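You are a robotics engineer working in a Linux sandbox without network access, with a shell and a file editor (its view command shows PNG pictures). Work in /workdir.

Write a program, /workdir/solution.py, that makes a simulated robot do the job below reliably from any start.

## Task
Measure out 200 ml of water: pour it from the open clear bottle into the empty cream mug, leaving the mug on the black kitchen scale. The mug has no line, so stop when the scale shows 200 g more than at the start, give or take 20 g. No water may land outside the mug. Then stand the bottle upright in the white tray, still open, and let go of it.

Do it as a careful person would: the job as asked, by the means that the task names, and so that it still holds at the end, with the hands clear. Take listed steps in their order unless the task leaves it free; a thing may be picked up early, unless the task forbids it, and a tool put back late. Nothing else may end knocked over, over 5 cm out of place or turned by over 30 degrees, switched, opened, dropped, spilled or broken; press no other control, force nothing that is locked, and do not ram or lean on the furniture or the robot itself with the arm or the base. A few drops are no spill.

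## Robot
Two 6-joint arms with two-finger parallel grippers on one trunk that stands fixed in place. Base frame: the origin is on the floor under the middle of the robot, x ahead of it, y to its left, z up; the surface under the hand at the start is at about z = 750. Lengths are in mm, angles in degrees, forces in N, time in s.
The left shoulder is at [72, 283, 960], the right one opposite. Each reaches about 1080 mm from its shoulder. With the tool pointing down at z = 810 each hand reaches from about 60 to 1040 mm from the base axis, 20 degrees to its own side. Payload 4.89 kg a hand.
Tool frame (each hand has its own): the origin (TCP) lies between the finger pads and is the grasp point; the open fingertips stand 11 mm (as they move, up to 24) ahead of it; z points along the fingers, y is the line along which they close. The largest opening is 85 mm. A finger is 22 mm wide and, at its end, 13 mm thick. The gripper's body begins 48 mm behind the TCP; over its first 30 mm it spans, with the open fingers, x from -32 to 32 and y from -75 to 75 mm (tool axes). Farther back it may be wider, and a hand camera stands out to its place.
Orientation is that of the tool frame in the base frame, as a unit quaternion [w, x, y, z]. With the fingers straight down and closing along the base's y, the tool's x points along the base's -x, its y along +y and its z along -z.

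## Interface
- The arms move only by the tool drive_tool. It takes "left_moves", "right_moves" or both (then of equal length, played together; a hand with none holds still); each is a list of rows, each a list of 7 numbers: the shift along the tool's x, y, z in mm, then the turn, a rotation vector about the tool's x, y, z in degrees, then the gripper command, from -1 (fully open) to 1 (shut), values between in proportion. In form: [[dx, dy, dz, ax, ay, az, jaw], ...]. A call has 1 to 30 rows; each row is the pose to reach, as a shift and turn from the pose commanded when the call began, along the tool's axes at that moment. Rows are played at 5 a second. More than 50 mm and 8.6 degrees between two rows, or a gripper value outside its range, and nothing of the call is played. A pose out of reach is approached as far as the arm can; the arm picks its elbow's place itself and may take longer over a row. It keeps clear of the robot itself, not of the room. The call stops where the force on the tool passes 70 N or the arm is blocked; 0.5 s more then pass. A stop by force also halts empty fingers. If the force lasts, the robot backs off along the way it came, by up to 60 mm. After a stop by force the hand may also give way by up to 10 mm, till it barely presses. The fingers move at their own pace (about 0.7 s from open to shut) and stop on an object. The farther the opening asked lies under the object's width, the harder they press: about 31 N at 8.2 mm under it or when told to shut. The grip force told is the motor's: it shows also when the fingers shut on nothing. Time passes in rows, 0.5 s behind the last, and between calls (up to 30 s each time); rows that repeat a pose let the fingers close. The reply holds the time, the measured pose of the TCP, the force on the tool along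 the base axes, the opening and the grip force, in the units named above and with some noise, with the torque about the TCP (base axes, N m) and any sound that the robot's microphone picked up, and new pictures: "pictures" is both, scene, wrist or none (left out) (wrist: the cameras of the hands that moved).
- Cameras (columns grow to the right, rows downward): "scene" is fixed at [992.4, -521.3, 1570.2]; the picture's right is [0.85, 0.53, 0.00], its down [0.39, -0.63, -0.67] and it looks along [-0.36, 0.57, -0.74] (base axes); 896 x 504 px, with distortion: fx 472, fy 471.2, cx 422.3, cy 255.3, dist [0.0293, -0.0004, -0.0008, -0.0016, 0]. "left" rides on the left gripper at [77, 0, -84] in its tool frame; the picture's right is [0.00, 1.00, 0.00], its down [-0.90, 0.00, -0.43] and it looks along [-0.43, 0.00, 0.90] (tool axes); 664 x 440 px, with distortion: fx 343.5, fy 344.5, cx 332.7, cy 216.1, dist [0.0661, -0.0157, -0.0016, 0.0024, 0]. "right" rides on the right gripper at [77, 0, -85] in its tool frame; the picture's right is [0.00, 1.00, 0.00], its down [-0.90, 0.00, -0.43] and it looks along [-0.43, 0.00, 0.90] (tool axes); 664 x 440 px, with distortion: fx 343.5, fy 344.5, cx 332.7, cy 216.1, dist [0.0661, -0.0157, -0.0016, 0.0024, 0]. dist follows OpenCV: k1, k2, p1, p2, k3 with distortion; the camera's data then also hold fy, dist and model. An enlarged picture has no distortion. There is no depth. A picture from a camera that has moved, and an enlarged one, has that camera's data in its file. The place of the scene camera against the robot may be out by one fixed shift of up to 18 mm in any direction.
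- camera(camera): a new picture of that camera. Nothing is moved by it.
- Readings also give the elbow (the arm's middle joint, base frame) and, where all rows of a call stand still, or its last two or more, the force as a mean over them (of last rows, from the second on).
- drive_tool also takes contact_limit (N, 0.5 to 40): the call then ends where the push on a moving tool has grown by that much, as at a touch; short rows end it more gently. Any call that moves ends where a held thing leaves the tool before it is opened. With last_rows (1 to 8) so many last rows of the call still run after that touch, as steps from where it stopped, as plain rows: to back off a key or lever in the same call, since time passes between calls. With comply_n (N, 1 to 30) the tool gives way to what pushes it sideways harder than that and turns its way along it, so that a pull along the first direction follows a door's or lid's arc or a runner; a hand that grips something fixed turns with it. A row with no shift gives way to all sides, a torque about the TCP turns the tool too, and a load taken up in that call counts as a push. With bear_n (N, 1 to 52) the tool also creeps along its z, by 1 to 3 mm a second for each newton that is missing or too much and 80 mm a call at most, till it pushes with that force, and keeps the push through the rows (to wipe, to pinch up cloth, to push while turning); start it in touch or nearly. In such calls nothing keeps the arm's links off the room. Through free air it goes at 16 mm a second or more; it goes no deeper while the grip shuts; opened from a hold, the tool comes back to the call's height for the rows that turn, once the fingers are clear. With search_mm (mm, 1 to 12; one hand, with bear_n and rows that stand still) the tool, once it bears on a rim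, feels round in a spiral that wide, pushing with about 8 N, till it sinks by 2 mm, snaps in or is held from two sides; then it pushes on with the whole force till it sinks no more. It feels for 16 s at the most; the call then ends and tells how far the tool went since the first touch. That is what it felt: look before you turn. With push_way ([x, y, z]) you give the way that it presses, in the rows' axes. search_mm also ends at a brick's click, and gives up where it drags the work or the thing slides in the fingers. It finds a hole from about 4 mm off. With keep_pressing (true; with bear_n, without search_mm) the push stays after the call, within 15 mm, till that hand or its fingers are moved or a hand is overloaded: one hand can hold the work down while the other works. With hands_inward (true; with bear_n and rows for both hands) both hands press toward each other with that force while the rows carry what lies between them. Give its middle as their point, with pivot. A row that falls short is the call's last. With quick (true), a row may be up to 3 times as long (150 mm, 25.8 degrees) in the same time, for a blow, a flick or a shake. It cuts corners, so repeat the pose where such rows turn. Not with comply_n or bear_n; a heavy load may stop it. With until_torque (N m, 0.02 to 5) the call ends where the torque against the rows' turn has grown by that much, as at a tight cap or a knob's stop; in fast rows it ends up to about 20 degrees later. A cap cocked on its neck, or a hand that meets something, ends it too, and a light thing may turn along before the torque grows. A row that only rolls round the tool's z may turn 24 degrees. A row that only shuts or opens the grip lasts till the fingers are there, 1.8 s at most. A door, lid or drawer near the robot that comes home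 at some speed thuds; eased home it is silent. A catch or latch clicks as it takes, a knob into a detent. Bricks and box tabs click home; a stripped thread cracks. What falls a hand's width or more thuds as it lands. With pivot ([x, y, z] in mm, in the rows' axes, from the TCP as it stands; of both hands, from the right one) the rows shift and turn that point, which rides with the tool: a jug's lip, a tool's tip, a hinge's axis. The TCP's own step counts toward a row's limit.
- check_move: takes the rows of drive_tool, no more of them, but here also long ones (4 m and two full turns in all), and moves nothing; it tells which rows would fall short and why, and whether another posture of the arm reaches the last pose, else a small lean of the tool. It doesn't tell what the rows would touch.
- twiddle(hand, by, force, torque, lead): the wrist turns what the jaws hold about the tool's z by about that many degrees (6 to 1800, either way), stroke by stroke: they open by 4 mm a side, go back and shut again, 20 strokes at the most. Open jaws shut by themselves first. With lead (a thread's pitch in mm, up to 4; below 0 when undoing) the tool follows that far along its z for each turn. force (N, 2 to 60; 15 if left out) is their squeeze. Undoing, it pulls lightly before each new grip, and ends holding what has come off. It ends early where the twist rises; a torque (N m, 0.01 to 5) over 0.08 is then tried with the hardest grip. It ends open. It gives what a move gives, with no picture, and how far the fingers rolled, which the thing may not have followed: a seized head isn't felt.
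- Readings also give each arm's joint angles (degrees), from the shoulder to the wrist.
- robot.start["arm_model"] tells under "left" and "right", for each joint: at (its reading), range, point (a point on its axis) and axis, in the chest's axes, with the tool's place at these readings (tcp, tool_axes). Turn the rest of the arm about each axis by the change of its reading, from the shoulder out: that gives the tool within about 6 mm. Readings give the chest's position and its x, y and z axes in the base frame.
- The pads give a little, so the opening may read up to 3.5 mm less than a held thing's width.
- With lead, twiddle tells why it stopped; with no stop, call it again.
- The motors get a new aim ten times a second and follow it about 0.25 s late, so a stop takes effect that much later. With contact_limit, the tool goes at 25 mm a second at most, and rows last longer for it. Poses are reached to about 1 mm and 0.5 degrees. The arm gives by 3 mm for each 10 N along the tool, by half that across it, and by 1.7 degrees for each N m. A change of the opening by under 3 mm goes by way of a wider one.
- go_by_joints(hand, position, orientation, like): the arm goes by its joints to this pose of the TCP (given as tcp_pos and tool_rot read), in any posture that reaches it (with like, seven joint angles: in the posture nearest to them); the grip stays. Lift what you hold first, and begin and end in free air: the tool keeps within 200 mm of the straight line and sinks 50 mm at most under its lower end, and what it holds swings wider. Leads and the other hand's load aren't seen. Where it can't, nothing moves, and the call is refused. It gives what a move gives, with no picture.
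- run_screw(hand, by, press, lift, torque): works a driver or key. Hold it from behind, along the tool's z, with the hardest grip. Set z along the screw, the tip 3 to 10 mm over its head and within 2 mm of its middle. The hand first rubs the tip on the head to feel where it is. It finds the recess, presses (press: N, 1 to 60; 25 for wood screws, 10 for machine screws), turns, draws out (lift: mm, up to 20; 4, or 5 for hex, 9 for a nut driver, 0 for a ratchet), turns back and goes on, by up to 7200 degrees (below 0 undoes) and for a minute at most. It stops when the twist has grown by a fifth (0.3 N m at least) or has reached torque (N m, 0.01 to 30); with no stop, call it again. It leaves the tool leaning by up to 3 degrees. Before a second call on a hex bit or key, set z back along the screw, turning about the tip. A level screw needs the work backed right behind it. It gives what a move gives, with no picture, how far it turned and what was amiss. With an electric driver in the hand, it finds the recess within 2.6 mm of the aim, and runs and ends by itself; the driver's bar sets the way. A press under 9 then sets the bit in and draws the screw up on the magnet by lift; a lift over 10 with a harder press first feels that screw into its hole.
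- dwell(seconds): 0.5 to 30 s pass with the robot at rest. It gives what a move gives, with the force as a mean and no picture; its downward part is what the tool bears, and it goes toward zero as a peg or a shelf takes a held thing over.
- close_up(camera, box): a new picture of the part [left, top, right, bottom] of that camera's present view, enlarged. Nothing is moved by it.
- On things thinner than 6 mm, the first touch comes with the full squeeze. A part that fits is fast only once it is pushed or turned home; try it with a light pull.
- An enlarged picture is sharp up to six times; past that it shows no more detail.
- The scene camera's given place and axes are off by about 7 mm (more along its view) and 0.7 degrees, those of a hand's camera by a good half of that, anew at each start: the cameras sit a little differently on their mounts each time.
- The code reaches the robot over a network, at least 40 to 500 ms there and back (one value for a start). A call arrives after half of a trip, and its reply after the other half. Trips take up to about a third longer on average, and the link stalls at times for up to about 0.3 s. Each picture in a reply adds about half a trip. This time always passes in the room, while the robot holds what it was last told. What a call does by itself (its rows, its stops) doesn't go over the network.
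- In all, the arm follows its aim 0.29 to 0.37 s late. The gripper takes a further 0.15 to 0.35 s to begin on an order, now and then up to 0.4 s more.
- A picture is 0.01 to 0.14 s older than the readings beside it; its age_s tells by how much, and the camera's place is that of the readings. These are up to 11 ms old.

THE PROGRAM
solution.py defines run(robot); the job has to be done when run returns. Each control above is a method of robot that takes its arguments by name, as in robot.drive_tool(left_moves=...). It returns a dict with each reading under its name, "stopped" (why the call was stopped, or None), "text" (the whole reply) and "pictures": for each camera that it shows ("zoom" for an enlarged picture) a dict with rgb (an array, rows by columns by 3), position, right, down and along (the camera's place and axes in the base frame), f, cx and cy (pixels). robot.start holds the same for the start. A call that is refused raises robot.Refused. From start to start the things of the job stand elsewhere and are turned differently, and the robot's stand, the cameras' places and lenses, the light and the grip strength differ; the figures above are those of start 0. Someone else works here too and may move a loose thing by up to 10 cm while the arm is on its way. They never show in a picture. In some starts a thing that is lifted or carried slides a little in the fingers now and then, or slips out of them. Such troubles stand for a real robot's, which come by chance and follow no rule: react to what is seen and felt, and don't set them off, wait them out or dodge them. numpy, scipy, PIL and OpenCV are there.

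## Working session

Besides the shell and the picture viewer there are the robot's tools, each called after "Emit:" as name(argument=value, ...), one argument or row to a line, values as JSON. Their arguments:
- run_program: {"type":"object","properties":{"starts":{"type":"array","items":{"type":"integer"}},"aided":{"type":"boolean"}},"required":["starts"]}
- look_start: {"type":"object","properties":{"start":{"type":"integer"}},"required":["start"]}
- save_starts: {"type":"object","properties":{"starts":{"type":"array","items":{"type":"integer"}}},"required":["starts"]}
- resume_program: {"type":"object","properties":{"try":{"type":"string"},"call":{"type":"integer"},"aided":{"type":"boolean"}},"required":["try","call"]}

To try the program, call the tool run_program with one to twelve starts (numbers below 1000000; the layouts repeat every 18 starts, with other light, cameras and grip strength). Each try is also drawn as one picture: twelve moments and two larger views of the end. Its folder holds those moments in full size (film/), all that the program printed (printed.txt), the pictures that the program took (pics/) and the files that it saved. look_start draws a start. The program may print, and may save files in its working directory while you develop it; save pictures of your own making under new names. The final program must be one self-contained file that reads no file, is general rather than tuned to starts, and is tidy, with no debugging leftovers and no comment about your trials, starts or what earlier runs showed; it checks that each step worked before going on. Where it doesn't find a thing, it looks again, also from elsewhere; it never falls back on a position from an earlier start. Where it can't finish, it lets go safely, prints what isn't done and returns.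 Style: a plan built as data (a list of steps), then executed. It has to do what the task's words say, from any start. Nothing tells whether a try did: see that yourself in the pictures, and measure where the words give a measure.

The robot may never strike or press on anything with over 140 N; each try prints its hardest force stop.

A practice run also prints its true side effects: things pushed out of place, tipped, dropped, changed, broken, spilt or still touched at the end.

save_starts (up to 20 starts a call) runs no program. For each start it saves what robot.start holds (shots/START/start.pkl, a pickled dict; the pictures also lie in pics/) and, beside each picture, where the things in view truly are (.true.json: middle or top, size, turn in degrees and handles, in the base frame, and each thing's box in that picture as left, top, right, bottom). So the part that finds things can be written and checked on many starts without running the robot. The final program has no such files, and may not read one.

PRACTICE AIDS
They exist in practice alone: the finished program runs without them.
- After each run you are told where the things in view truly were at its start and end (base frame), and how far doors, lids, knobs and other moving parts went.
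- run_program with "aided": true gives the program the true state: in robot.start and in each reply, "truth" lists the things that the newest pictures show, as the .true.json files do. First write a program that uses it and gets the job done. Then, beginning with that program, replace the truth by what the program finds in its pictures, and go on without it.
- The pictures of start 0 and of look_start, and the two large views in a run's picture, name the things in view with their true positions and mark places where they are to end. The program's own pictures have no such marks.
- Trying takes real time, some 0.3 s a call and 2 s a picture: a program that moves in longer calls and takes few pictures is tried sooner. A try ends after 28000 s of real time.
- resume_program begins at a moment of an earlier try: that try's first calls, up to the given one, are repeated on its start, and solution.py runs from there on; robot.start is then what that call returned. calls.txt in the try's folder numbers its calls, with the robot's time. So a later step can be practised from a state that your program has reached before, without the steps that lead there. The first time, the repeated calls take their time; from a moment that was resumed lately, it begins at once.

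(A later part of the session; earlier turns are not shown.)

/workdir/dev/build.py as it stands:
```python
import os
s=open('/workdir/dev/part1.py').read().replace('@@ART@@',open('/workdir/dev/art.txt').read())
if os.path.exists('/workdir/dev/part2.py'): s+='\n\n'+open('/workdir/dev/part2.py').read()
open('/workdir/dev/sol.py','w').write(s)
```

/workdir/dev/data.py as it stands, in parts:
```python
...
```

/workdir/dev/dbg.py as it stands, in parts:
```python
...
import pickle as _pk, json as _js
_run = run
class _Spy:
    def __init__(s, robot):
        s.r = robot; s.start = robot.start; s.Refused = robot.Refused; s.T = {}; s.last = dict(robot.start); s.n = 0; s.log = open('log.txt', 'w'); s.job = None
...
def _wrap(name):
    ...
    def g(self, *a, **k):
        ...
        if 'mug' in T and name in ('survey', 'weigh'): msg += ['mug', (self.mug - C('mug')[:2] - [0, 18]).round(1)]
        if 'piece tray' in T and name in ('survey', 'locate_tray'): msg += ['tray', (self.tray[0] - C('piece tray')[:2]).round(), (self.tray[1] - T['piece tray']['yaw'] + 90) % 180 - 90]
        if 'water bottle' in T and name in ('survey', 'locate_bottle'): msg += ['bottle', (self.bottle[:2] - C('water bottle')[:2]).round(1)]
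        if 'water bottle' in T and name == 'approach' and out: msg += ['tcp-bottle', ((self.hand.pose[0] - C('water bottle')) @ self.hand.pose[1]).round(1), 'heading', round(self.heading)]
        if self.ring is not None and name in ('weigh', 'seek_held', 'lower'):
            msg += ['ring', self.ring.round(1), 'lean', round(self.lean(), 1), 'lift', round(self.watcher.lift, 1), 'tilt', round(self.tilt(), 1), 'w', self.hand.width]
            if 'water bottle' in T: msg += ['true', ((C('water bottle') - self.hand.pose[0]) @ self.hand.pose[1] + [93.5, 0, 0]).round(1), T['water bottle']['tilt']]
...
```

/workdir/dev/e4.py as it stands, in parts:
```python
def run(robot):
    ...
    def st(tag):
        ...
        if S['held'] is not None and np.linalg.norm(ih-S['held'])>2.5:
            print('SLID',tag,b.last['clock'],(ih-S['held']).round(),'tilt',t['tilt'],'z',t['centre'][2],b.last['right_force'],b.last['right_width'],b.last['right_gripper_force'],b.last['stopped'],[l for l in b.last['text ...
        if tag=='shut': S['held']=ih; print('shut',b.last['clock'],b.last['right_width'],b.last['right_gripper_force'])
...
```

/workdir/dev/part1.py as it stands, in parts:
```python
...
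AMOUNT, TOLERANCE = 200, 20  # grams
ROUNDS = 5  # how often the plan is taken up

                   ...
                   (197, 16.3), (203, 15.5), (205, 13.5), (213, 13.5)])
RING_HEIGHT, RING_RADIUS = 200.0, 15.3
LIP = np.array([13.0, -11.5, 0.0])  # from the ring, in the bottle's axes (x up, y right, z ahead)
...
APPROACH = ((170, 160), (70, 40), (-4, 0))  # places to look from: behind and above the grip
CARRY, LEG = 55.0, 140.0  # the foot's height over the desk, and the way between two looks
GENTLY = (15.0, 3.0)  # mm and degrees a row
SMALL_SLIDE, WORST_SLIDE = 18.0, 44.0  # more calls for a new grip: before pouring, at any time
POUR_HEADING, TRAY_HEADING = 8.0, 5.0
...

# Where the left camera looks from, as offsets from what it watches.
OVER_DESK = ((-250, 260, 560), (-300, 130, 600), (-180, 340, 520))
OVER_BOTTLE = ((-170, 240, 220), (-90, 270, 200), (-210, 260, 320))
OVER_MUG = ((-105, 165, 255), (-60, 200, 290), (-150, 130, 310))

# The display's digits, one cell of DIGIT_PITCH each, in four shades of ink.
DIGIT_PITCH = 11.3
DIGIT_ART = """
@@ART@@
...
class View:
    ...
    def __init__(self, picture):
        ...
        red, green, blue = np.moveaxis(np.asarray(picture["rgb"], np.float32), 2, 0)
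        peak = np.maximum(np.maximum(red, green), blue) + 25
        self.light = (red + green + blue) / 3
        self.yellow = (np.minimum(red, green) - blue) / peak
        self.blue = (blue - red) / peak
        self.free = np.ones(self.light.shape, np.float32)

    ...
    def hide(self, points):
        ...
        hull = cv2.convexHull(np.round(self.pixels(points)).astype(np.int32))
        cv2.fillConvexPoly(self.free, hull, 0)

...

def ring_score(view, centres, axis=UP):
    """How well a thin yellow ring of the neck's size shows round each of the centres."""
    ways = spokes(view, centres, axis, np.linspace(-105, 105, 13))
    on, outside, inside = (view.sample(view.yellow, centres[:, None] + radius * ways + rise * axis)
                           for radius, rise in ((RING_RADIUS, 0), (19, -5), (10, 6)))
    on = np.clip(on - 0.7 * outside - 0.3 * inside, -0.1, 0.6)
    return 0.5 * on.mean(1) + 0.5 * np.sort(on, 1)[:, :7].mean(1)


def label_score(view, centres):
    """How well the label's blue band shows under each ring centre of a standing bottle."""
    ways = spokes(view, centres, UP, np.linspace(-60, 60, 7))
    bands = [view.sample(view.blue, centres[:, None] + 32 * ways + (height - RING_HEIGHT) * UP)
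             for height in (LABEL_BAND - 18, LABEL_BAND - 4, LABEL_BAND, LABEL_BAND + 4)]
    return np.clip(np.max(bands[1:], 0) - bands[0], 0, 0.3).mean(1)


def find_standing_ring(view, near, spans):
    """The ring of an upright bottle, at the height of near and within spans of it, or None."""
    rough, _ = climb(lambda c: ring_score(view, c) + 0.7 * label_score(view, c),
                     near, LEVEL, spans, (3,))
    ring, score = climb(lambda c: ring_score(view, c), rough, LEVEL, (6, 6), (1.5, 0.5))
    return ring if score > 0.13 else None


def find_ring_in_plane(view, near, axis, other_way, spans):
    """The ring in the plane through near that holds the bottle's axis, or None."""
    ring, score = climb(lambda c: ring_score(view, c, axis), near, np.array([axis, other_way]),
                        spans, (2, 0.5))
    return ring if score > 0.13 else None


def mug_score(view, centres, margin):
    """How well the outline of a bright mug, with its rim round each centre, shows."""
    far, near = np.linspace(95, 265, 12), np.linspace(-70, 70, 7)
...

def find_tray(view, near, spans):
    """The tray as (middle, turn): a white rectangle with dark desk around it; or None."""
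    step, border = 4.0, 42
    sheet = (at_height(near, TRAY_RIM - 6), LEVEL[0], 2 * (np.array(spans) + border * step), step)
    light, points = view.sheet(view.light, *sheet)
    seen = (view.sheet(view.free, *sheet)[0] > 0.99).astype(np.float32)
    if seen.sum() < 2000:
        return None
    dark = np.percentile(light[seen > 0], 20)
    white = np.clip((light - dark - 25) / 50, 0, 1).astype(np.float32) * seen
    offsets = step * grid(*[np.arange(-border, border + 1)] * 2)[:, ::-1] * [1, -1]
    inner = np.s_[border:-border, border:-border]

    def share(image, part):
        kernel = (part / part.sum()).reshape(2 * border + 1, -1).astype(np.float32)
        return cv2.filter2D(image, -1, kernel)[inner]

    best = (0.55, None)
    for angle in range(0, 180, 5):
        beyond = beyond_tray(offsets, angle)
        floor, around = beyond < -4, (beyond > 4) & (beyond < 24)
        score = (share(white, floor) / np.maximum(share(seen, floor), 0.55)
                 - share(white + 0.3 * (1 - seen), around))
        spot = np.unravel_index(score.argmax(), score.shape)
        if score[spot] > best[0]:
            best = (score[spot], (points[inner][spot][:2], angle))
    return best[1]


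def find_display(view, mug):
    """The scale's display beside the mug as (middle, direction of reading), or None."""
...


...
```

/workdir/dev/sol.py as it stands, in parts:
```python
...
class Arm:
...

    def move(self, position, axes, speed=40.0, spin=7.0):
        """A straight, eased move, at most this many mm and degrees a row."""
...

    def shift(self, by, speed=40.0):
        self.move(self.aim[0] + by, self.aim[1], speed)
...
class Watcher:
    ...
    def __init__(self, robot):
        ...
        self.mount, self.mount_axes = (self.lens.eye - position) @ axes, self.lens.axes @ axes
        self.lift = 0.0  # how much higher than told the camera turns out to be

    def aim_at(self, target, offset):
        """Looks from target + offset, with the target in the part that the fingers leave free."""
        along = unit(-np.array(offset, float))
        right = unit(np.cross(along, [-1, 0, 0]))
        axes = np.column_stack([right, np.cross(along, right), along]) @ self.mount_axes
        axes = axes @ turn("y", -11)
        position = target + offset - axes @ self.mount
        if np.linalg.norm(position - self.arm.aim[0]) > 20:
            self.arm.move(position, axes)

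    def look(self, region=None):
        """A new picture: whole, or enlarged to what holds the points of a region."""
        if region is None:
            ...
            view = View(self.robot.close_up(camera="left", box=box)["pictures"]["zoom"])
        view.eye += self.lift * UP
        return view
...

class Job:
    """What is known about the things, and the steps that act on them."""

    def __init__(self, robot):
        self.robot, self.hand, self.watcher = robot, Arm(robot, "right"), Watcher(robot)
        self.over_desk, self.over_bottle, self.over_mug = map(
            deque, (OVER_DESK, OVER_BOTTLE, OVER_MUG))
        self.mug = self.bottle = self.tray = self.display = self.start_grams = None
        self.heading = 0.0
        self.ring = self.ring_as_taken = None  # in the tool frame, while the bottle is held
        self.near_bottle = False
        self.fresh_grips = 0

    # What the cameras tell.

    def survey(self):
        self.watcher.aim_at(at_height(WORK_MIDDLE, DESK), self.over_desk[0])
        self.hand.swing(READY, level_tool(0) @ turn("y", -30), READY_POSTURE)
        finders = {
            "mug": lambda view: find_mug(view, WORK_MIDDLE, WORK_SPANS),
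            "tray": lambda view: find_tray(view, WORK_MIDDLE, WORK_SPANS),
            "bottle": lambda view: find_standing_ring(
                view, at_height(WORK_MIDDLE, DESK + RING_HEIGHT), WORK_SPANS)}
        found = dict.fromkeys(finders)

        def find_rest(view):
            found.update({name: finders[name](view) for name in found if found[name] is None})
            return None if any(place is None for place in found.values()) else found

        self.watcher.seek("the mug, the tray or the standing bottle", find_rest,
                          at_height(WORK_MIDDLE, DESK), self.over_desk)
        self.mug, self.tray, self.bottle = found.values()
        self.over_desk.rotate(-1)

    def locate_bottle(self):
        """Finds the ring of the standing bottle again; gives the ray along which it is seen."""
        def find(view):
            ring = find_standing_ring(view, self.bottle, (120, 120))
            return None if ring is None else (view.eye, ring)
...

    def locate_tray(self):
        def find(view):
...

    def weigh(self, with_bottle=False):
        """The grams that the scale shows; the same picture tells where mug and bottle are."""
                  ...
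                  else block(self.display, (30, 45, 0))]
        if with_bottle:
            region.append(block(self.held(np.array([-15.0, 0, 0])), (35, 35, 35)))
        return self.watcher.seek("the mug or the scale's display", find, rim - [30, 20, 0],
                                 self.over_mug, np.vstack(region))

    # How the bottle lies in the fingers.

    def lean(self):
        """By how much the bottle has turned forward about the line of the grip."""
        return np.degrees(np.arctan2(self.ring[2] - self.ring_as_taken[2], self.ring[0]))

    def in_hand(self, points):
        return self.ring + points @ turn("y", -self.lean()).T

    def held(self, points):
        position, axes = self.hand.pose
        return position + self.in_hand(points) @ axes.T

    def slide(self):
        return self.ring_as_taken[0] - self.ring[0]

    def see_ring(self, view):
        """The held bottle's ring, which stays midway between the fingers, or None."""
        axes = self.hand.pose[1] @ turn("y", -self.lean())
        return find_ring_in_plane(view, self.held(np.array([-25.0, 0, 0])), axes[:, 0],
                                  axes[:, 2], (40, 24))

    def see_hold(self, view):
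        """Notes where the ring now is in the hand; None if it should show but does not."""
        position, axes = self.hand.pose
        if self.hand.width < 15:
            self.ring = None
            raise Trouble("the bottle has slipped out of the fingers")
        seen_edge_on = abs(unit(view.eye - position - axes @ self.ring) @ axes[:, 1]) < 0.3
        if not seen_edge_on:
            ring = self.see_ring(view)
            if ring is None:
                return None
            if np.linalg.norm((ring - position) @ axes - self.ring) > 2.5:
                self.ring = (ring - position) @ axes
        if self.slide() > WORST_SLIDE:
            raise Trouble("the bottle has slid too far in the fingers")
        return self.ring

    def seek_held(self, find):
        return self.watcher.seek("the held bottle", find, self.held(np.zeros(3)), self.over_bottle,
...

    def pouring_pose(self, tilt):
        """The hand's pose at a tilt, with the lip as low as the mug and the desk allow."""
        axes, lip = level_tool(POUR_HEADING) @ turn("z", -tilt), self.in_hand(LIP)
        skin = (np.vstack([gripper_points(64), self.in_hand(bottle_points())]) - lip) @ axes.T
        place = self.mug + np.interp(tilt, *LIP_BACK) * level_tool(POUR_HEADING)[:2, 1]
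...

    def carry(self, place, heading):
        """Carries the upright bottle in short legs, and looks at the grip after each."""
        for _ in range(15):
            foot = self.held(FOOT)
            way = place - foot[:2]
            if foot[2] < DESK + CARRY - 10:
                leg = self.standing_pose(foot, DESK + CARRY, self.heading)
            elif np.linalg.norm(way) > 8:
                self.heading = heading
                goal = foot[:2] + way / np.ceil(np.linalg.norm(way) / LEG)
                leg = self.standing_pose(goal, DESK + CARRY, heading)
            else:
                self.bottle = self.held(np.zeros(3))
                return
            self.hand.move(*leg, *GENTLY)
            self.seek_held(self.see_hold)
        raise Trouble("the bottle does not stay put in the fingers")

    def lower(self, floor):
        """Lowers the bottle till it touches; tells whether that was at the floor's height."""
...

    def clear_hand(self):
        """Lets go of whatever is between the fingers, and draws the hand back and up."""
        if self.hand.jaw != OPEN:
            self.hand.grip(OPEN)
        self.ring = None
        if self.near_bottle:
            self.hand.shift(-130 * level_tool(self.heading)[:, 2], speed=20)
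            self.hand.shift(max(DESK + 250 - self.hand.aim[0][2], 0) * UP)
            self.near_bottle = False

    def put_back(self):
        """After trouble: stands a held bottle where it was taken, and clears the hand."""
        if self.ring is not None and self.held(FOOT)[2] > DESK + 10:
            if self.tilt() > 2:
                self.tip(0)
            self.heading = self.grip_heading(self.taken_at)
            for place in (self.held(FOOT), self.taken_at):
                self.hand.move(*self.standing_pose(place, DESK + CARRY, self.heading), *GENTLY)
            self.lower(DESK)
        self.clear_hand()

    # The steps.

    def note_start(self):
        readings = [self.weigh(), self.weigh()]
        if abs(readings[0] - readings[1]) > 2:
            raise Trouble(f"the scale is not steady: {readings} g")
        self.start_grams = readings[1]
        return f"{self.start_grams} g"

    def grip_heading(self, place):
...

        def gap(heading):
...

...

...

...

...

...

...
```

View /workdir/pics/a.png

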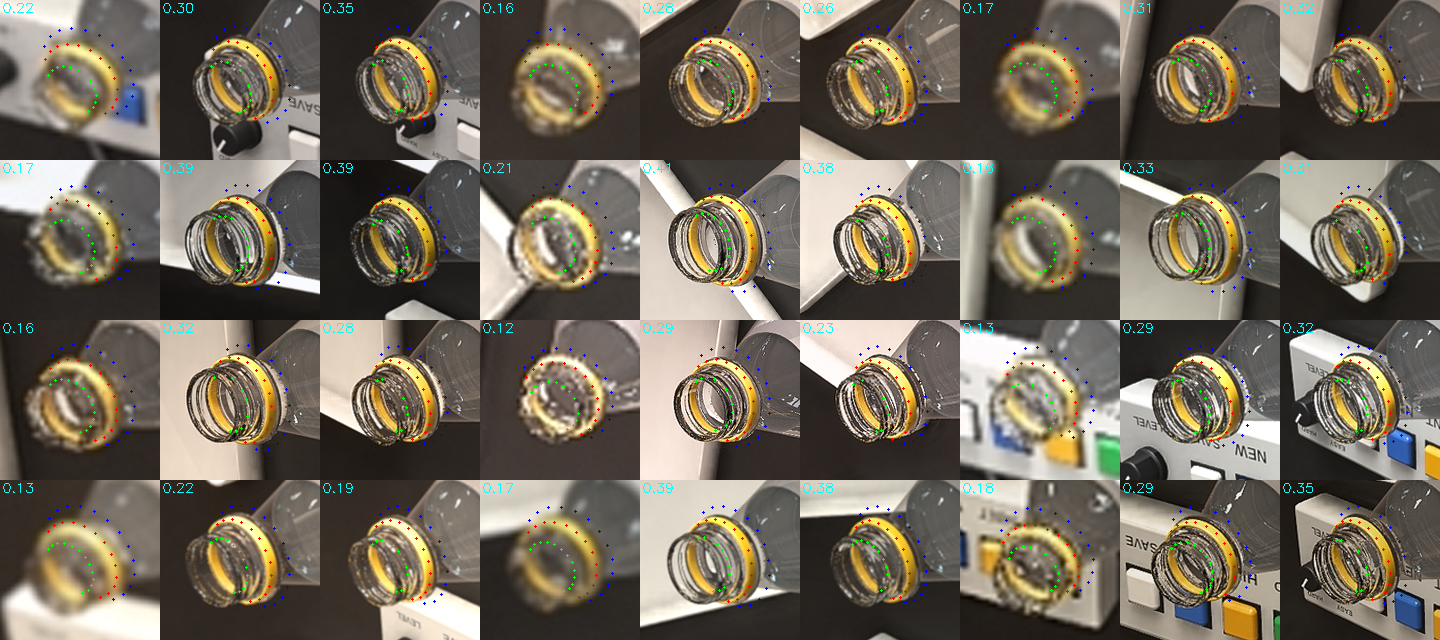

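```bash
cd /workdir/dev && cat > t5.py <<'EOF'
from data import *
import itertools
D=[]
for n,P,last,T,tag in pics(('survey','bottle_full','bottle_zoom','survey_zoom','locate_bottle'),('006','007')):
    if 'water bottle' not in T or T['water bottle']['tilt']>1: continue
    if tag=='locate_bottle' and not n.startswith('006:0/p01'): continue
    D.append((n,P,at_height(T['water bottle']['centre'],950),tag))
print(len(D))
def mk(P,c):
    V=View(P); r,g,b=np.moveaxis(np.asarray(P['rgb'],np.float32),2,0); peak=np.maximum(np.maximum(r,g),b)
    V.yellow=(np.minimum(r,g)-b)/(peak+c)*(230+c)/255; return V
def rs(view,centres,arc=85,far=0.,mode=0,axis=UP):
    ways=spokes(view,centres,axis,np.linspace(-arc,arc,11))
    on,outside,inside=(view.sample(view.yellow,centres[:,None]+radius*ways+rise*axis) for radius,rise in ((15.5,0),(19.5,-5),(10,7)))
    on=np.clip(on-(0.7*outside+0.3*inside if mode==0 else 0.5*(outside+inside) if mode==1 else np.maximum(outside,inside)),-0.1,0.5)
    s=0.4*on.mean(1)+0.6*np.sort(on,1)[:,:5].mean(1)
    if far:
        w=spokes(view,centres,axis,np.array([160,180,200.]))
        f=view.sample(view.yellow,centres[:,None]+13.5*w).mean(1)-view.sample(view.yellow,centres[:,None]+3*w).mean(1)
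        s=(1-far)*s+far*np.clip(f,-.1,.4)
    return s
def body(view,centres):
    h=np.array([20,40,70,80,90,100,125.])-200
    w=spokes(view,centres,UP,np.array([-80,80.]))
    pts=lambda r:(centres[:,None,None]+r*w[:,:,None]+h[None,None,:,None]*UP).reshape(len(centres),-1,3)
    i,o=view.sample(view.light,pts(25)),view.sample(view.light,pts(42))
    return np.clip((i-o)/(i+o+60),0,0.3).mean(1)
G=at_height(WORK_MIDDLE,950)+grid(np.arange(-220,221,3.),np.arange(-440,441,3.))@LEVEL
pre=[]
for n,P,b,tag in D:
    V=mk(P,100); s=rs(V,G); far=np.linalg.norm(G-b,axis=1)>35
    idx=np.argsort(-s*far)[:1500]
    pre.append((G[idx],b+grid(*[np.arange(-12,13,1.5)]*2)@LEVEL))
for c,arc,far,mode,wl,wb in [(25,105,0,0,0,0),(25,85,0,0,0,0),(100,85,0,0,0,0),(100,85,0,1,0,0),(100,85,0,2,0,0),(100,95,0,1,0,0),(100,85,.25,1,0,0),(100,85,.25,2,0,0),(300,85,.25,1,0,0),(100,85,.25,1,.7,0),(100,85,.25,1,0,.5),(100,85,.25,1,.7,.5),(100,85,.25,1,.5,1)]:
    out={}
    for (n,P,b,tag),(F,Tp) in zip(D,pre):
        V=mk(P,c); f=lambda X:(rs(V,X,arc,far,mode)+wl*label_score(V,X)+wb*body(V,X)).max()
        t,fa=f(Tp),f(F)
        if n in('006:0/p015','006:0/p016','006:0/p017'): t=9
        out.setdefault(tag,[]).append((t,fa))
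    print(c,arc,far,mode,wl,wb,'|',' | '.join(f"{k[:9]} t{np.min(v,0)[0]:.2f} f{np.max(v,0)[1]:.2f} d{np.min(np.array(v)@[1,-1]):.2f}" for k,v in out.items()))
EOF
python t5.py
```

```text
99
25 105 0 0 0 0 | survey t0.07 f0.16 d-0.06 | locate_bo t0.15 f0.13 d0.02 | survey_zo t0.20 f0.18 d0.08 | bottle_zo t0.17 f0.16 d0.01 | bottle_fu t0.10 f0.14 d-0.03
25 85 0 0 0 0 | survey t0.08 f0.21 d-0.10 | locate_bo t0.14 f0.23 d-0.09 | survey_zo t0.20 f0.32 d-0.07 | bottle_zo t0.16 f0.25 d0.01 | bottle_fu t0.10 f0.20 d-0.03
100 85 0 0 0 0 | survey t0.08 f0.19 d-0.09 | locate_bo t0.17 f0.21 d-0.04 | survey_zo t0.22 f0.31 d-0.05 | bottle_zo t0.19 f0.22 d0.01 | bottle_fu t0.11 f0.19 d-0.04
100 85 0 1 0 0 | survey t0.07 f0.22 d-0.11 | locate_bo t0.16 f0.21 d0.01 | survey_zo t0.22 f0.28 d-0.04 | bottle_zo t0.18 f0.24 d-0.01 | bottle_fu t0.10 f0.19 d-0.09
100 85 0 2 0 0 | survey t0.03 f0.11 d-0.04 | locate_bo t0.14 f0.08 d0.12 | survey_zo t0.19 f0.07 d0.15 | bottle_zo t0.16 f0.14 d0.01 | bottle_fu t0.06 f0.09 d-0.01
100 95 0 1 0 0 | survey t0.06 f0.20 d-0.09 | locate_bo t0.16 f0.22 d0.05 | survey_zo t0.22 f0.19 d0.03 | bottle_zo t0.18 f0.17 d0.02 | bottle_fu t0.09 f0.18 d-0.06
100 85 0.25 1 0 0 | survey t0.10 f0.26 d-0.12 | locate_bo t0.21 f0.23 d0.09 | survey_zo t0.26 f0.25 d0.03 | bottle_zo t0.23 f0.28 d0.00 | bottle_fu t0.14 f0.24 d-0.09
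100 85 0.25 2 0 0 | survey t0.07 f0.12 d-0.02 | locate_bo t0.19 f0.14 d0.15 | survey_zo t0.24 f0.13 d0.13 | bottle_zo t0.22 f0.20 d0.02 | bottle_fu t0.12 f0.14 d-0.03
300 85 0.25 1 0 0 | survey t0.11 f0.24 d-0.11 | locate_bo t0.22 f0.21 d0.11 | survey_zo t0.27 f0.24 d0.04 | bottle_zo t0.24 f0.25 d0.01 | bottle_fu t0.15 f0.23 d-0.07
100 85 0.25 1 0.7 0 | survey t0.23 f0.29 d-0.03 | locate_bo t0.41 f0.26 d0.28 | survey_zo t0.47 f0.31 d0.18 | bottle_zo t0.41 f0.40 d0.02 | bottle_fu t0.29 f0.25 d0.06
100 85 0.25 1 0 0.5 | survey t0.22 f0.29 d-0.02 | locate_bo t0.32 f0.27 d0.17 | survey_zo t0.38 f0.30 d0.07 | bottle_zo t0.37 f0.36 d0.01 | bottle_fu t0.29 f0.24 d0.06
100 85 0.25 1 0.7 0.5 | survey t0.37 f0.32 d0.09 | locate_bo t0.53 f0.28 d0.35 | survey_zo t0.57 f0.32 d0.26 | bottle_zo t0.55 f0.55 d0.01 | bottle_fu t0.44 f0.31 d0.20
100 85 0.25 1 0.5 1 | survey t0.45 f0.38 d0.12 | locate_bo t0.59 f0.36 d0.28 | survey_zo t0.61 f0.41 d0.23 | bottle_zo t0.64 f0.64 d0.01 | bottle_fu t0.54 f0.39 d0.22
```

```bash
cd /workdir/dev && python - <<'EOF'
s=open('t5.py').read()
a=s.index('for c,arc,far,mode,wl,wb in [')
s=s[:a]+'''
for c,arc,far,mode,wl,wb in [(100,85,.25,2,0,0),(100,85,.25,2,.5,.5),(100,85,.25,2,.3,.5),(100,85,.25,2,.4,.4),(100,85,.25,2,.25,.25)]:
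    out={}
    for (n,P,b,tag),(F,Tp) in zip(D,pre):
        V=mk(P,c); f=lambda X:(rs(V,X,arc,far,mode)+wl*label_score(V,X)+wb*body(V,X))
        t,fa=f(Tp).max(),f(F).max()
        if n in('006:0/p015','006:0/p016','006:0/p017'): t=9
        if t-fa<0.05 and wl==.5: print(n,tag,t,fa,F[f(F).argmax()]-b,Tp[f(Tp).argmax()]-b); continue
        out.setdefault(tag,[]).append((t,fa))
    print(c,arc,far,mode,wl,wb,'|',' | '.join(f"{k[:9]} t{np.min(v,0)[0]:.2f} f{np.max(v,0)[1]:.2f} d{np.min(np.array(v)@[1,-1]):.2f}" for k,v in out.items()))
'''
open('t5b.py','w').write(s)
EOF
python t5b.py
```

```text
99
100 85 0.25 2 0 0 | survey t0.07 f0.12 d-0.02 | locate_bo t0.19 f0.14 d0.15 | survey_zo t0.24 f0.13 d0.13 | bottle_zo t0.22 f0.20 d0.02 | bottle_fu t0.12 f0.14 d-0.03
007:119/p004 bottle_zoom 0.49311703 0.47812122 [ 3. -4.  0.] [ 1.5 -3.   0. ]
100 85 0.25 2 0.5 0.5 | survey t0.32 f0.23 d0.15 | locate_bo t0.45 f0.21 d0.29 | survey_zo t0.49 f0.25 d0.28 | bottle_zo t0.48 f0.21 d0.32 | bottle_fu t0.37 f0.25 d0.19
100 85 0.25 2 0.3 0.5 | survey t0.28 f0.19 d0.12 | locate_bo t0.39 f0.21 d0.24 | survey_zo t0.44 f0.22 d0.24 | bottle_zo t0.43 f0.42 d0.01 | bottle_fu t0.33 f0.21 d0.17
100 85 0.25 2 0.4 0.4 | survey t0.27 f0.21 d0.12 | locate_bo t0.39 f0.19 d0.27 | survey_zo t0.44 f0.21 d0.26 | bottle_zo t0.43 f0.42 d0.02 | bottle_fu t0.32 f0.20 d0.16
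100 85 0.25 2 0.25 0.25 | survey t0.20 f0.17 d0.08 | locate_bo t0.31 f0.17 d0.24 | survey_zo t0.38 f0.16 d0.22 | bottle_zo t0.35 f0.34 d0.02 | bottle_fu t0.24 f0.15 d0.10
```

```bash
cd /workdir/dev && cat > flow.py <<'EOF'
import numpy as np
from scipy.optimize import least_squares
TH=[66,68.5,71,73.5,76,78.5,81,83.5,86]
RUNS=[(1.56,TH+[87.1,87.5],[0,0,0,8,21,38,62,95,138,176,204],212),(2.2,TH+[86.5,86.9],[0,0,0,11,24,44,70,106,151,185,209],215),
(1.83,TH+[86.9,87.3],[0,0,0,9,22,39,65,99,143,182,206],212),(1.85,TH+[86.8,87.2],[0,0,0,9,22,40,65,101,145,183,207],213)]
class Sim:
    def __init__(s,q,dt): s.q=q; s.dt=dt; s.V=0; s.D=0; s.th=66.; s.Q=0
    def adv(s,th1,T,ramp):
        c,p,a,b,cc,lag,t0=s.q; th0=s.th; out=[]
        for t in np.arange(0,T,.05):
            th=th0+(th1-th0)*np.clip((t-.33)/ramp,0,1); x=th-t0
            Ve=a*x+b*x*x+cc*x**3 if x>0 else 0
            s.Q=c*max(0,(Ve-s.V)/30)**p; s.V+=s.Q*.05; s.D+=(s.V-s.D)*.05/lag; out.append(s.D+.15*s.Q)
        s.th=th1; return out
    def step(s,th1):
        o=s.adv(th1,s.dt,.6); return np.interp(1.1+.5*(s.dt-1.1),np.arange(len(o))*.05,o)
    def back(s): s.adv(56,5,2.4); return s.V
def res(q):
    r=[]
    for dt,th,v,f in RUNS:
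        s=Sim(q,dt); r+=[s.step(t)-x for t,x in zip(th,v)]+[s.back()-f]
    return r
f=least_squares(res,[12,1.5,5,.3,.01,.4,68],bounds=([1,.8,0,-1,-1,.06,60],[200,3,30,3,1,2,74]))
print(f.x,np.std(f.fun)); q=f.x
x=np.array([80,84,85,85.5,86,87])-q[6]; print(q[2]*x+q[3]*x*x+q[4]*x**3)
for k,mn,mx,ks,div in [(.8,.4,2.5,0,25),(2,.25,2.5,.3,25),(2,.2,2.5,.5,25),(1.6,.2,2.5,.5,25),(1.6,.2,2.5,.6,30),(2,.15,2.5,.6,25),(1.5,.2,2.5,.7,35)]:
    o=[]
    for dt in (1.4,1.8,2.2,2.8):
      for off in (0,.8,1.6):
        s=Sim(q,dt); s.th=66+off; p=g=0; n=0
        while 200-p>ks*g+(3 if ks==0 else 1):
            r=round(s.step(s.th+np.clip((200-p-k*g)/div,mn,mx))); g=max(r-p,0); p+=g; n+=1
        o.append(f'{s.back():.0f}/{n}')
    print(k,mn,mx,ks,div,*o)
EOF
python flow.py
```

```text
[ 3.52608934e+00  1.74161303e+00  8.95642313e+00 -1.49890331e-01
  2.25789051e-02  6.00000000e-02  6.84523784e+01] 1.0597362996392599
[118.20593904 187.87669306 209.47197043 220.98938543 233.0092302
 258.62394581]
0.8 0.4 2.5 0 25 211/10 218/10 226/10 213/10 220/10 206/9 214/10 219/10 207/9 212/10 217/10 208/9
2 0.25 2.5 0.3 25 202/12 202/12 204/12 203/13 205/13 200/12 200/13 202/13 203/13 204/14 199/13 200/13
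2 0.2 2.5 0.5 25 199/12 199/12 202/12 200/13 201/13 197/12 202/14 198/13 200/13 202/14 198/13 198/13
1.6 0.2 2.5 0.5 25 200/11 202/11 194/10 196/11 199/11 202/11 202/12 196/11 197/11 202/13 199/12 201/12
1.6 0.2 2.5 0.6 30 195/11 196/11 202/11 200/12 203/12 198/11 203/13 201/12 203/12 200/13 202/13 203/13
2 0.15 2.5 0.6 25 196/12 203/13 199/12 201/14 197/13 199/13 198/14 201/14 198/13 200/14 201/14 202/14
1.5 0.2 2.5 0.7 35 193/11 196/11 201/11 200/12 202/12 196/11 197/12 199/12 201/12 200/13 202/13 198/12
```

```bash
cd /workdir && python - <<'EOF'
s=open('dev/part1.py').read()
def rep(a,b,new):
    global s
    i=s.index(a); j=s.index(b,i); s=s[:i]+new+s[j:]
s=s.replace("        peak = np.maximum(np.maximum(red, green), blue) + 25\n","        peak = np.maximum(np.maximum(red, green), blue)\n")
s=s.replace("self.yellow = (np.minimum(red, green) - blue) / peak","self.yellow = 1.3 * (np.minimum(red, green) - blue) / (peak + 100)")
s=s.replace("self.blue = (blue - red) / peak","self.blue = (blue - red) / (peak + 25)")
s=s.replace("self.free = np.ones(self.light.shape, np.float32)","self.hidden = np.zeros(self.light.shape, np.float32)")
s=s.replace("cv2.fillConvexPoly(self.free, hull, 0)","cv2.fillConvexPoly(self.hidden, hull, 1)")
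s=s.replace("RING_HEIGHT, RING_RADIUS = 200.0, 15.3","RING_HEIGHT, RING_RADIUS = 200.0, 15.5")
rep("def ring_score(","def find_ring_in_plane(",'''def ring_score(view, centres, axis=UP):
    """How well a thin yellow ring of the neck's size shows round each of the centres."""
    def yellow(ways, radius, rise=0):
        return view.sample(view.yellow, centres[:, None] + radius * ways + rise * axis)

    front, back = (spokes(view, centres, axis, a) for a in (np.arange(-85, 86, 17), (160, 180, 200)))
    beside = np.maximum(yellow(front, RING_RADIUS + 4, -5), yellow(front, RING_RADIUS - 5.5, 7))
    near = np.sort(np.clip(yellow(front, RING_RADIUS) - beside, -0.1, 0.5), 1)
    far = np.clip((yellow(back, RING_RADIUS - 2) - yellow(back, 3)).mean(1), -0.1, 0.4)
    return 0.3 * near.mean(1) + 0.45 * near[:, :5].mean(1) + 0.25 * far


def bottle_score(view, centres):
    """How well a standing bottle shows: the ring, the label's blue band and the bright flanks."""
    feet = centres[:, None] - RING_HEIGHT * UP
    front = 32 * spokes(view, centres, UP, np.linspace(-60, 60, 7))
    plain, *bands = (view.sample(view.blue, feet + front + (LABEL_BAND + rise) * UP)
                     for rise in (-18, -4, 0, 4))
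    band = np.clip(np.max(bands, 0) - plain, 0, 0.3).mean(1)
    heights = np.tile([20, 40, 70, 80, 90, 100, 125], 2)[:, None] * UP
    sides = spokes(view, centres, UP, np.repeat([-80, 80], 7))
    inner, outer = (view.sample(view.light, feet + heights + radius * sides) for radius in (25, 42))
    flanks = np.clip((inner - outer) / (inner + outer + 60), 0, 0.3).mean(1)
    return ring_score(view, centres) + 0.5 * (band + flanks)


def find_standing_ring(view, near, spans):
    """The ring of an upright bottle, at the height of near and within spans of it, or None."""
    rough, score = climb(lambda c: bottle_score(view, c), near, LEVEL, spans, (3, 1.5))
    ring, _ = climb(lambda c: ring_score(view, c), rough, LEVEL, (4, 4), (1, 0.5))
    return ring if score > 0.28 else None


''')
rep("def find_tray(","def find_display(",'''def find_tray(view, near, spans):
    """The tray as (middle, turn): a white rectangle with dark desk all around it; or None."""
    step, border = 4.0, 42
    sheet = (at_height(near, TRAY_RIM - 6), LEVEL[0], 2 * (np.array(spans) + border * step), step)
    light, points = view.sheet(view.light, *sheet)
    counts = (view.sheet(view.hidden, *sheet)[0] == 0).astype(np.float32)
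    seen = counts * (light > 0)
    if seen.sum() < 2000:
        return None
    dark = np.percentile(light[seen > 0], 15)
    white = np.clip((light - dark - 30) / 50, 0, 1).astype(np.float32)
    offsets = step * grid(*[np.arange(-border, border + 1)] * 2)[:, ::-1] * [1, -1]
    inner = np.s_[border:-border, border:-border]

    def share(image, part):
        kernel = (part / part.sum()).reshape(2 * border + 1, -1).astype(np.float32)
        fitting, counted = (cv2.filter2D(i, -1, kernel)[inner] for i in (image * seen, counts))
        return fitting / np.maximum(counted, 0.45)

    best = (0.6, None)
    for angle in range(0, 180, 5):
        beyond = beyond_tray(offsets, angle)
        score = share(white, beyond < -4) + share(1 - white, (beyond > 4) & (beyond < 24)) - 1
        spot = np.unravel_index(score.argmax(), score.shape)
        if score[spot] > best[0]:
            best = (score[spot], (points[inner][spot][:2], angle))
    return best[1]


''')
rep("# Where the left camera looks from","# The display's digits",'''# Where the left camera looks from, as offsets from what it watches.
OVER_DESK = ((-170, 230, 560), (-220, 90, 600), (-100, 320, 540))
OVER_BOTTLE = ((-170, 240, 270), (-120, 290, 240), (-220, 250, 350))
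OVER_TRAY = ((-150, 300, 430), (-130, 380, 400), (-230, 260, 500))
OVER_MUG = ((-105, 165, 255), (-70, 200, 290), (-150, 130, 310))
FARTHEST_EYE = 745.0  # x, to stay within reach and clear of what stands at the back of the desk

''')
s=s.replace("SMALL_SLIDE, WORST_SLIDE = 18.0, 44.0  # more calls for a new grip: before pouring, at any time","SMALL_SLIDE, WORST_SLIDE = 15.0, 46.0  # more calls for a new grip: on lifting, at any time")
open('dev/part1.py','w').write(s)

s=open('dev/part2.py').read()
rep("    def move(self","    def shift(",'''    def line(self, position, axes, speed=40.0, spin=7.0):
        """The poses of a straight, eased move, at most this many mm and degrees apart."""
        start, start_axes = self.aim
        twist = turn_between(start_axes, axes)
        need = max(np.linalg.norm(position - start) / speed, np.linalg.norm(twist) / spin)
        times = np.linspace(0, 1, int(1.5 * need) + 3)[1:]
        return [(start + share * (position - start),
                 start_axes @ Rotation.from_rotvec(np.radians(share * twist)).as_matrix())
                for share in times * times * (3 - 2 * times)]

    def move(self, position, axes, *pace):
        self.follow(self.line(position, axes, *pace))

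''')
rep("    def aim_at(","    def look(",'''    def aim_at(self, target, offset):
        """Looks from about target + offset, the target in the part that the fingers leave free."""
        eye = np.minimum(target + offset, [FARTHEST_EYE, np.inf, np.inf])
        along = unit(target - eye)
        right = unit(np.cross(along, [-1, 0, 0]))
        axes = np.column_stack([right, np.cross(along, right), along]) @ self.mount_axes
        axes = axes @ turn("y", -9)
        position = eye - axes @ self.mount
        if np.linalg.norm(position - self.arm.aim[0]) > 20:
            self.arm.play(self.arm.line(position, axes))

''')
rep("class Job:","    def weigh(",'''class Job:
    """What is known about the things, and the steps that act on them."""

    def __init__(self, robot):
        self.robot, self.hand, self.watcher = robot, Arm(robot, "right"), Watcher(robot)
        self.over_desk, self.over_bottle, self.over_tray, self.over_mug = map(
            deque, (OVER_DESK, OVER_BOTTLE, OVER_TRAY, OVER_MUG))
        self.mug = self.tray = self.display = self.start_grams = self.taken_at = None
        self.bottle = None  # the standing bottle's ring
        self.ring = None  # the held bottle's ring, in the tool frame
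        self.near_bottle = False

    # What the cameras tell.

    def locate_bottle(self):
        """Finds the ring of the standing bottle again; gives the ray along which it is seen."""
        def find(view):
            ring = find_standing_ring(view, self.bottle, (120, 120))
            return None if ring is None else (view.eye, ring)

        ray = self.watcher.seek("the standing bottle", find, self.bottle - 50 * UP,
                                self.over_bottle, block(self.bottle - 90 * UP, (50, 50, 115)))
        self.bottle = ray[1]
        return ray

    def locate_tray(self):
        """Finds the tray again, while the hand or the bottle hide some of it."""
        def find(view):
            position, axes = self.hand.pose
            for box in gripper_boxes(self.hand.width):
                view.hide(position + grid(*np.add(box, (-7, 7))) @ axes.T)
            view.hide(self.bottle + bottle_points() @ level_tool(0).T * [1.3, 1.3, 1])
            return find_tray(view, self.tray[0], (130, 130))

        self.tray = self.watcher.seek("the tray", find, at_height(self.tray[0], DESK),
                                      self.over_tray)

''')
rep("        if with_bottle:\n            region","        return self.watcher.seek(\"the mug or",'''        if with_bottle:
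            region.append(block(self.held(0.1 * FOOT), (35, 35, 35)))
''')
rep("    # How the bottle lies","    def pouring_pose(",'''    # How the bottle lies in the fingers.

    def held(self, points=0):
        """Where points of the held bottle are, which are given from its ring."""
        position, axes = self.hand.pose
        return position + (self.ring + points) @ axes.T

    def slide(self):
        return AS_TAKEN[0] - self.ring[0]

    def see_ring(self, view):
        """The held bottle's ring, which stays midway between the fingers, or None."""
        axes = self.hand.pose[1]
        return find_ring_in_plane(view, self.held(0.12 * FOOT), axes[:, 0], axes[:, 2], (40, 24))

    def see_hold(self, view):
        """Notes where the ring now is in the hand; None if it should show but does not."""
        position, axes = self.hand.pose
        if self.hand.width < 15:
            self.ring = None
            raise Trouble("the bottle has slipped out of the fingers")
        seen_edge_on = abs(unit(view.eye - self.held()) @ axes[:, 1]) < 0.35
        if not seen_edge_on:
            ring = self.see_ring(view)
            if ring is None:
                return None
            if np.linalg.norm(ring - self.held()) > 2.5:
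                self.ring = (ring - position) @ axes
        return self.ring

    def seek_held(self, find):
        return self.watcher.seek("the held bottle", find, self.held() - 50 * UP, self.over_bottle,
                                 block(self.held(0.12 * FOOT), (45, 45, 55)))

    def trust_grip(self):
        if self.slide() > WORST_SLIDE:
            raise Trouble("the bottle has slid too far in the fingers")

    # Moves with the bottle.

    def carrying_pose(self, place, heading):
        """The hand's pose that holds the bottle upright over a place."""
        axes = level_tool(heading)
        return at_height(place, DESK + CARRY + GRIP + self.slide()) - AS_TAKEN[2] * axes[:, 2], axes

    def place_held(self):
        position, axes = self.hand.aim
        return (position + AS_TAKEN[2] * axes[:, 2])[:2]

    def heading(self):
        axes = self.hand.aim[1]
        return np.degrees(np.arctan2(axes[1, 2], axes[0, 2]))

''')
s=s.replace('''self.in_hand(LIP)''','''self.ring + LIP''').replace("self.in_hand(bottle_points())","self.ring + bottle_points()")
rep("    def carry(self","    def lower(",'''    def carry(self, place, heading):
        """Carries the upright bottle in short legs, and looks at the grip before each."""
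        for _ in range(15):
            self.seek_held(self.see_hold)
            self.trust_grip()
            here = self.place_held()
            legs = np.ceil((np.linalg.norm(place - here) - 5) / LEG)
            if self.held(FOOT)[2] < DESK + CARRY - 10:
                self.hand.move(*self.carrying_pose(here, self.heading()), *GENTLY)
            elif legs > 0:
                self.hand.move(*self.carrying_pose(here + (place - here) / legs, heading), *GENTLY)
            else:
                self.bottle = self.held()
                return
        raise Trouble("the bottle does not stay put in the fingers")

''')
rep("    def clear_hand(","    def note_start(",'''    def clear_hand(self):
        """Lets go of whatever is between the fingers, and draws the hand back and up."""
        if self.hand.jaw != OPEN:
            self.hand.grip(OPEN)
        self.ring = None
        if self.near_bottle:
            self.hand.shift(-130 * level_tool(self.heading())[:, 2], speed=20)
            self.hand.shift(max(DESK + 250 - self.hand.aim[0][2], 0) * UP)
            self.near_bottle = False

    def put_back(self):
        """Stands a held bottle where it was taken, and clears the hand."""
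        if self.ring is not None:
            if self.tilt() > 2:
                self.tip(0)
            if self.held(FOOT)[2] > DESK + 8 and np.linalg.norm(self.place_held() - self.taken_at) > 8:
                self.hand.move(*self.carrying_pose(self.place_held(), self.heading()), *GENTLY)
                self.hand.move(*self.carrying_pose(self.taken_at, self.grip_heading(self.taken_at)),
                               *GENTLY)
            self.lower(DESK)
        self.clear_hand()

    # The steps.

    def survey(self):
        middle = at_height(WORK_MIDDLE - [80, -30], DESK)
        self.watcher.aim_at(middle, self.over_desk[0])
        self.hand.swing(READY, level_tool(0) @ turn("y", -30), READY_POSTURE)
        finders = [(find_mug, WORK_MIDDLE), (find_tray, WORK_MIDDLE),
                   (find_standing_ring, at_height(WORK_MIDDLE, DESK + RING_HEIGHT))]
        found = [None] * len(finders)

        def find_rest(view):
            for index, (find, near) in enumerate(finders):
                if found[index] is None:
                    found[index] = find(view, near, WORK_SPANS)
            return None if any(place is None for place in found) else found

        self.mug, self.tray, self.bottle = self.watcher.seek(
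            "the mug, the tray or the standing bottle", find_rest, middle, self.over_desk)
        self.over_desk.rotate(-1)

''')
rep("    def approach(","    def pour(",'''    def approach(self):
        """Brings the open fingers round the bottle; False if the bottle was moved meanwhile."""
        self.locate_bottle()
        place, axes = self.bottle[:2], level_tool(self.grip_heading(self.bottle))
        for back, up in APPROACH:
            self.near_bottle, before = back < 100, self.bottle
            self.hand.move(at_height(place, DESK + GRIP + up) - back * axes[:, 2], axes, 15 + up / 7)
            ray = self.locate_bottle()
            if np.linalg.norm(self.bottle - before) > 8:
                return False
            if back > 0:
                view = View(self.robot.camera(camera="right")["pictures"]["right"])
                ring = find_ring_in_plane(view, self.bottle, UP, axes[:, 1], (16, 20))
                if ring is not None:
                    place = meet([ray, (view.eye, ring)], DESK + RING_HEIGHT)
        self.taken_at = place
        return True

    def lift(self):
        """Shuts the fingers, lifts the bottle and sees how it then lies in them."""
        self.hand.grip(SHUT)
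        if not 52 < self.hand.width < 68:
            raise Trouble(f"the fingers closed to {self.hand.width:.0f} mm, not on the bottle")
        self.ring = AS_TAKEN
        self.watcher.height_error += DESK + RING_HEIGHT - self.seek_held(self.see_ring)[2]
        self.hand.move(*self.carrying_pose(self.taken_at, self.heading()), *GENTLY)
        self.seek_held(self.see_hold)

    def take_bottle(self):
        for tries_left in reversed(range(GRIPS)):
            if self.approach():
                self.lift()
                if self.slide() < (SMALL_SLIDE if tries_left else WORST_SLIDE):
                    return
            self.put_back()
        raise Trouble("the bottle could not be taken firmly")

    def trickle(self, poured):
        """Tips on in steps that shrink as the amount nears, allowing for what still has to run."""
        gain = 0
        while AMOUNT - poured > 0.5 * gain + 1:
            if self.tilt() > 100:
                raise Trouble("no more water comes")
            self.tip(self.tilt() + np.clip((AMOUNT - poured - 2 * gain) / 25, 0.2, 2.5))
            gain = max(self.weigh(with_bottle=True) - self.start_grams - poured, 0)
            poured += gain
            self.trust_grip()

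''')
rep("    def pour(","        tilt = DRY_TILT",'''    def pour(self):
        if self.slide() > 10:
            self.carry(self.taken_at, self.heading())
        self.weigh()
        self.hand.move(*self.pouring_pose(0), *GENTLY)
        poured = self.weigh(with_bottle=True) - self.start_grams
        self.trust_grip()
''')
s=s.replace('''    def stand_in_tray(self):
        self.seek_held(self.see_hold)
''','''    def stand_in_tray(self):
''')
s=s.replace("        self.bottle = self.held(np.zeros(3))\n        self.clear_hand()","        self.bottle = at_height(self.held(), TRAY_FLOOR + RING_HEIGHT)\n        self.clear_hand()")
s=s.replace("self.lift = 0.0  # how much higher than told the camera turns out to be","self.height_error = 0.0  # learnt from the ring of the gripped, still standing bottle").replace("view.eye += self.lift * UP","view.eye += self.height_error * UP")
open('dev/part2.py','w').write(s)
s=open('dev/part1.py').read()
s=s.replace("CARRY, LEG =","AS_TAKEN = np.array([RING_HEIGHT - GRIP, 0.0, -4.0])  # the ring in the tool frame\nCARRY, LEG =")
s=s.replace("ROUNDS = 5  # how often the plan is taken up","ROUNDS, GRIPS = 4, 6  # how often the plan is taken up, and the bottle within one round")
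open('dev/part1.py','w').write(s)
s=open('dev/dbg.py').read()
s=s.replace("'lean', round(self.lean(), 1), 'lift', round(self.watcher.lift, 1)","'lift', round(self.watcher.height_error, 1)").replace("round(self.heading)","round(self.heading())")
s=s.replace("_run = run\n","_run = run\nnp.set_printoptions(suppress=True)\n")
open('dev/dbg.py','w').write(s)
EOF
python dev/build.py; cd dev; cat > t6.py <<'EOF'
from data import *
import sol,collections
src=open('sol.py').read()
S=[]
_c=sol.climb
def cl(*a):
    r=_c(*a); S.append(r[1]); return r
sol.climb=cl
exec(src[src.index('def find_tray('):src.index('def find_display(')].replace('return best[1]','S.append(best[0]); return best[1]').replace('(0.6, None)','(0., None)'))
R=collections.defaultdict(list)
for n,P,last,T,tag in pics(None,tuple(sys.argv[1:])):
    V=View(P); b=np.array(T['water bottle']['centre']); m=np.array(T['mug']['centre'][:2])+[0,18]; t=T.get('piece tray')
    p,A=rpose(last)
    if tag in('survey','locate_bottle','bottle_zoom','bottle_full') and n not in('006:0/p015','006:0/p016','006:0/p017'):
        S.clear(); r=find_standing_ring(V,at_height(WORK_MIDDLE,950),WORK_SPANS) if tag=='survey' else find_standing_ring(V,at_height(b,b[2]+94)+[10,10,0],(120,120))
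        R['ring '+tag].append((S[0],99 if r is None else np.linalg.norm(r[:2]-b[:2]),n))
    if tag in('survey','mug','weigh'):
        S.clear(); r=find_mug(V,WORK_MIDDLE,WORK_SPANS) if tag=='survey' else find_mug(V,m+10,(120,120))
        R['mug '+tag].append((S[0],99 if r is None else np.linalg.norm(r-m),n))
        if tag!='survey':
            d=find_display(V,m); g=read_display(V,*d) if d else None
            if g is None: print('unread',n,tag,d is None)
    if tag in('survey','tray','locate_tray') and n!='006:16/p032':
        if tag!='survey':
            for box in gripper_boxes(last['right_width']): V.hide(p+grid(*np.add(box,(-7,7)))@A.T)
            V.hide(b+[0,0,94]+bottle_points()@level_tool(0).T*[1.3,1.3,1])
        S.clear(); r=find_tray(V,WORK_MIDDLE,WORK_SPANS) if tag=='survey' else find_tray(V,np.array(t['centre'][:2])+10,(130,130))
        R['tray '+tag].append((S[0],999 if r is None else np.linalg.norm(r[0]-t['centre'][:2]),n))
for k,v in R.items():
    print(k,len(v),'low:',[f'{a:.2f}/{e:.0f}/{n}' for a,e,n in sorted(v)[:3]],'err:',[f'{a:.2f}/{e:.0f}/{n}' for a,e,n in sorted(v,key=lambda x:-x[1])[:3]])
EOF
python t6.py 006 007
```

```text
ring survey 59 low: ['0.32/6/007:119/p002', '0.33/3/006:2/p028', '0.34/4/006:2/p032'] err: ['0.38/12/007:109/p002', '0.34/10/007:109/p000', '0.36/10/007:118/p001']
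mug survey 59 low: ['0.35/7/007:113/p002', '0.35/5/007:119/p002', '0.35/7/007:118/p002'] err: ['0.42/11/007:120/p000', '0.41/10/007:120/p001', '0.40/10/007:120/p002']
tray survey 59 low: ['0.60/22/007:119/p002', '0.62/27/007:111/p002', '0.66/11/006:16/p000'] err: ['0.62/27/007:111/p002', '0.79/24/007:113/p002', '0.77/24/007:120/p002']
mug weigh 88 low: ['0.33/6/006:0/p037', '0.34/4/006:15/p022', '0.34/6/006:0/p038'] err: ['0.35/6/006:0/p040', '0.35/6/006:0/p041', '0.39/6/006:0/p002']
ring locate_bottle 58 low: ['0.23/99/006:15/p007', '0.23/99/006:0/p008', '0.28/99/006:16/p008'] err: ['0.23/99/006:0/p008', '0.23/99/006:15/p007', '0.28/99/006:16/p008']
tray locate_tray 8 low: ['0.68/14/006:16/p050', '0.69/42/006:16/p048', '0.81/10/006:15/p031'] err: ['0.69/42/006:16/p048', '0.68/14/006:16/p050', '0.81/10/006:15/p031']
ring bottle_zoom 12 low: ['0.48/9/007:117/p004', '0.49/8/007:109/p004', '0.49/4/007:118/p004'] err: ['0.48/9/007:117/p004', '0.56/9/007:115/p004', '0.49/8/007:109/p004']
ring bottle_full 12 low: ['0.37/10/007:117/p005', '0.38/4/007:119/p005', '0.39/9/007:109/p005'] err: ['0.37/10/007:117/p005', '0.39/9/007:109/p005', '0.39/8/007:115/p005']
tray tray 19 low: ['0.75/38/007:111/p007', '0.80/3/007:119/p007', '0.84/38/007:111/p006'] err: ['0.84/38/007:111/p006', '0.75/38/007:111/p007', '0.94/12/007:118/p006']
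mug mug 14 low: ['0.32/7/007:111/p009', '0.33/4/007:119/p009', '0.34/5/007:118/p009'] err: ['0.38/10/007:115/p009', '0.41/9/007:115/p008', '0.39/9/007:120/p008']
```

```bash
cd /workdir/dev && cat > t7.py <<'EOF'
from data import *
want=['007:119/p002','007:111/p002','006:16/p000','007:113/p002','007:111/p006','007:111/p007','006:16/p048','007:119/p007']
ims={}; F=[]
for n,P,last,T,tag in pics(('survey','tray','locate_tray'),('006','007')):
    V=View(P)
    if tag=='survey':
        m=np.array(T['mug']['centre'][:2])+[0,18]
        G=at_height(WORK_MIDDLE,MUG_RIM)+grid(np.arange(-220,221,4.),np.arange(-440,441,4.))@LEVEL
        s=mug_score(V,G,4)*(np.linalg.norm(G[:,:2]-m,axis=1)>45); F.append((round(float(s.max()),2),n,(G[s.argmax(),:2]-m).tolist()))
    if n not in want: continue
    t=T['piece tray']; p,A=rpose(last); b=np.array(T['water bottle']['centre'])
    if tag!='survey':
        for box in gripper_boxes(last['right_width']): V.hide(p+grid(*np.add(box,(-7,7)))@A.T)
        V.hide(b+[0,0,94]+bottle_points()@level_tool(0).T*[1.3,1.3,1])
    sh=(at_height(t['centre'],766),LEVEL[0],(400,400),1.25)
    L,pts=V.sheet(V.light,*sh); H=V.sheet(V.hidden,*sh)[0]
    im=cv2.cvtColor(L.astype(np.uint8),cv2.COLOR_GRAY2BGR); im[H>0,0]=160
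    e=np.abs(beyond_tray(pts[...,:2]-t['centre'][:2],t['yaw']))<.8; im[e]=(0,0,255)
    cv2.putText(im,n,(2,12),0,.45,(255,255,0),1); ims[n]=im
ims=[ims[k] for k in want]
cv2.imwrite('/workdir/pics/a.png',np.vstack([np.hstack(ims[:4]),np.hstack(ims[4:])]))
print(sorted(F)[-5:])
EOF
python t7.py
```

```text
[(0.25, '006:2/p000', [-244.0, -456.0]), (0.25, '006:2/p028', [-244.0, -456.0]), (0.25, '006:2/p029', [-244.0, -456.0]), (0.25, '006:2/p044', [-244.0, -456.0]), (0.25, '006:2/p045', [-244.0, -456.0])]
```

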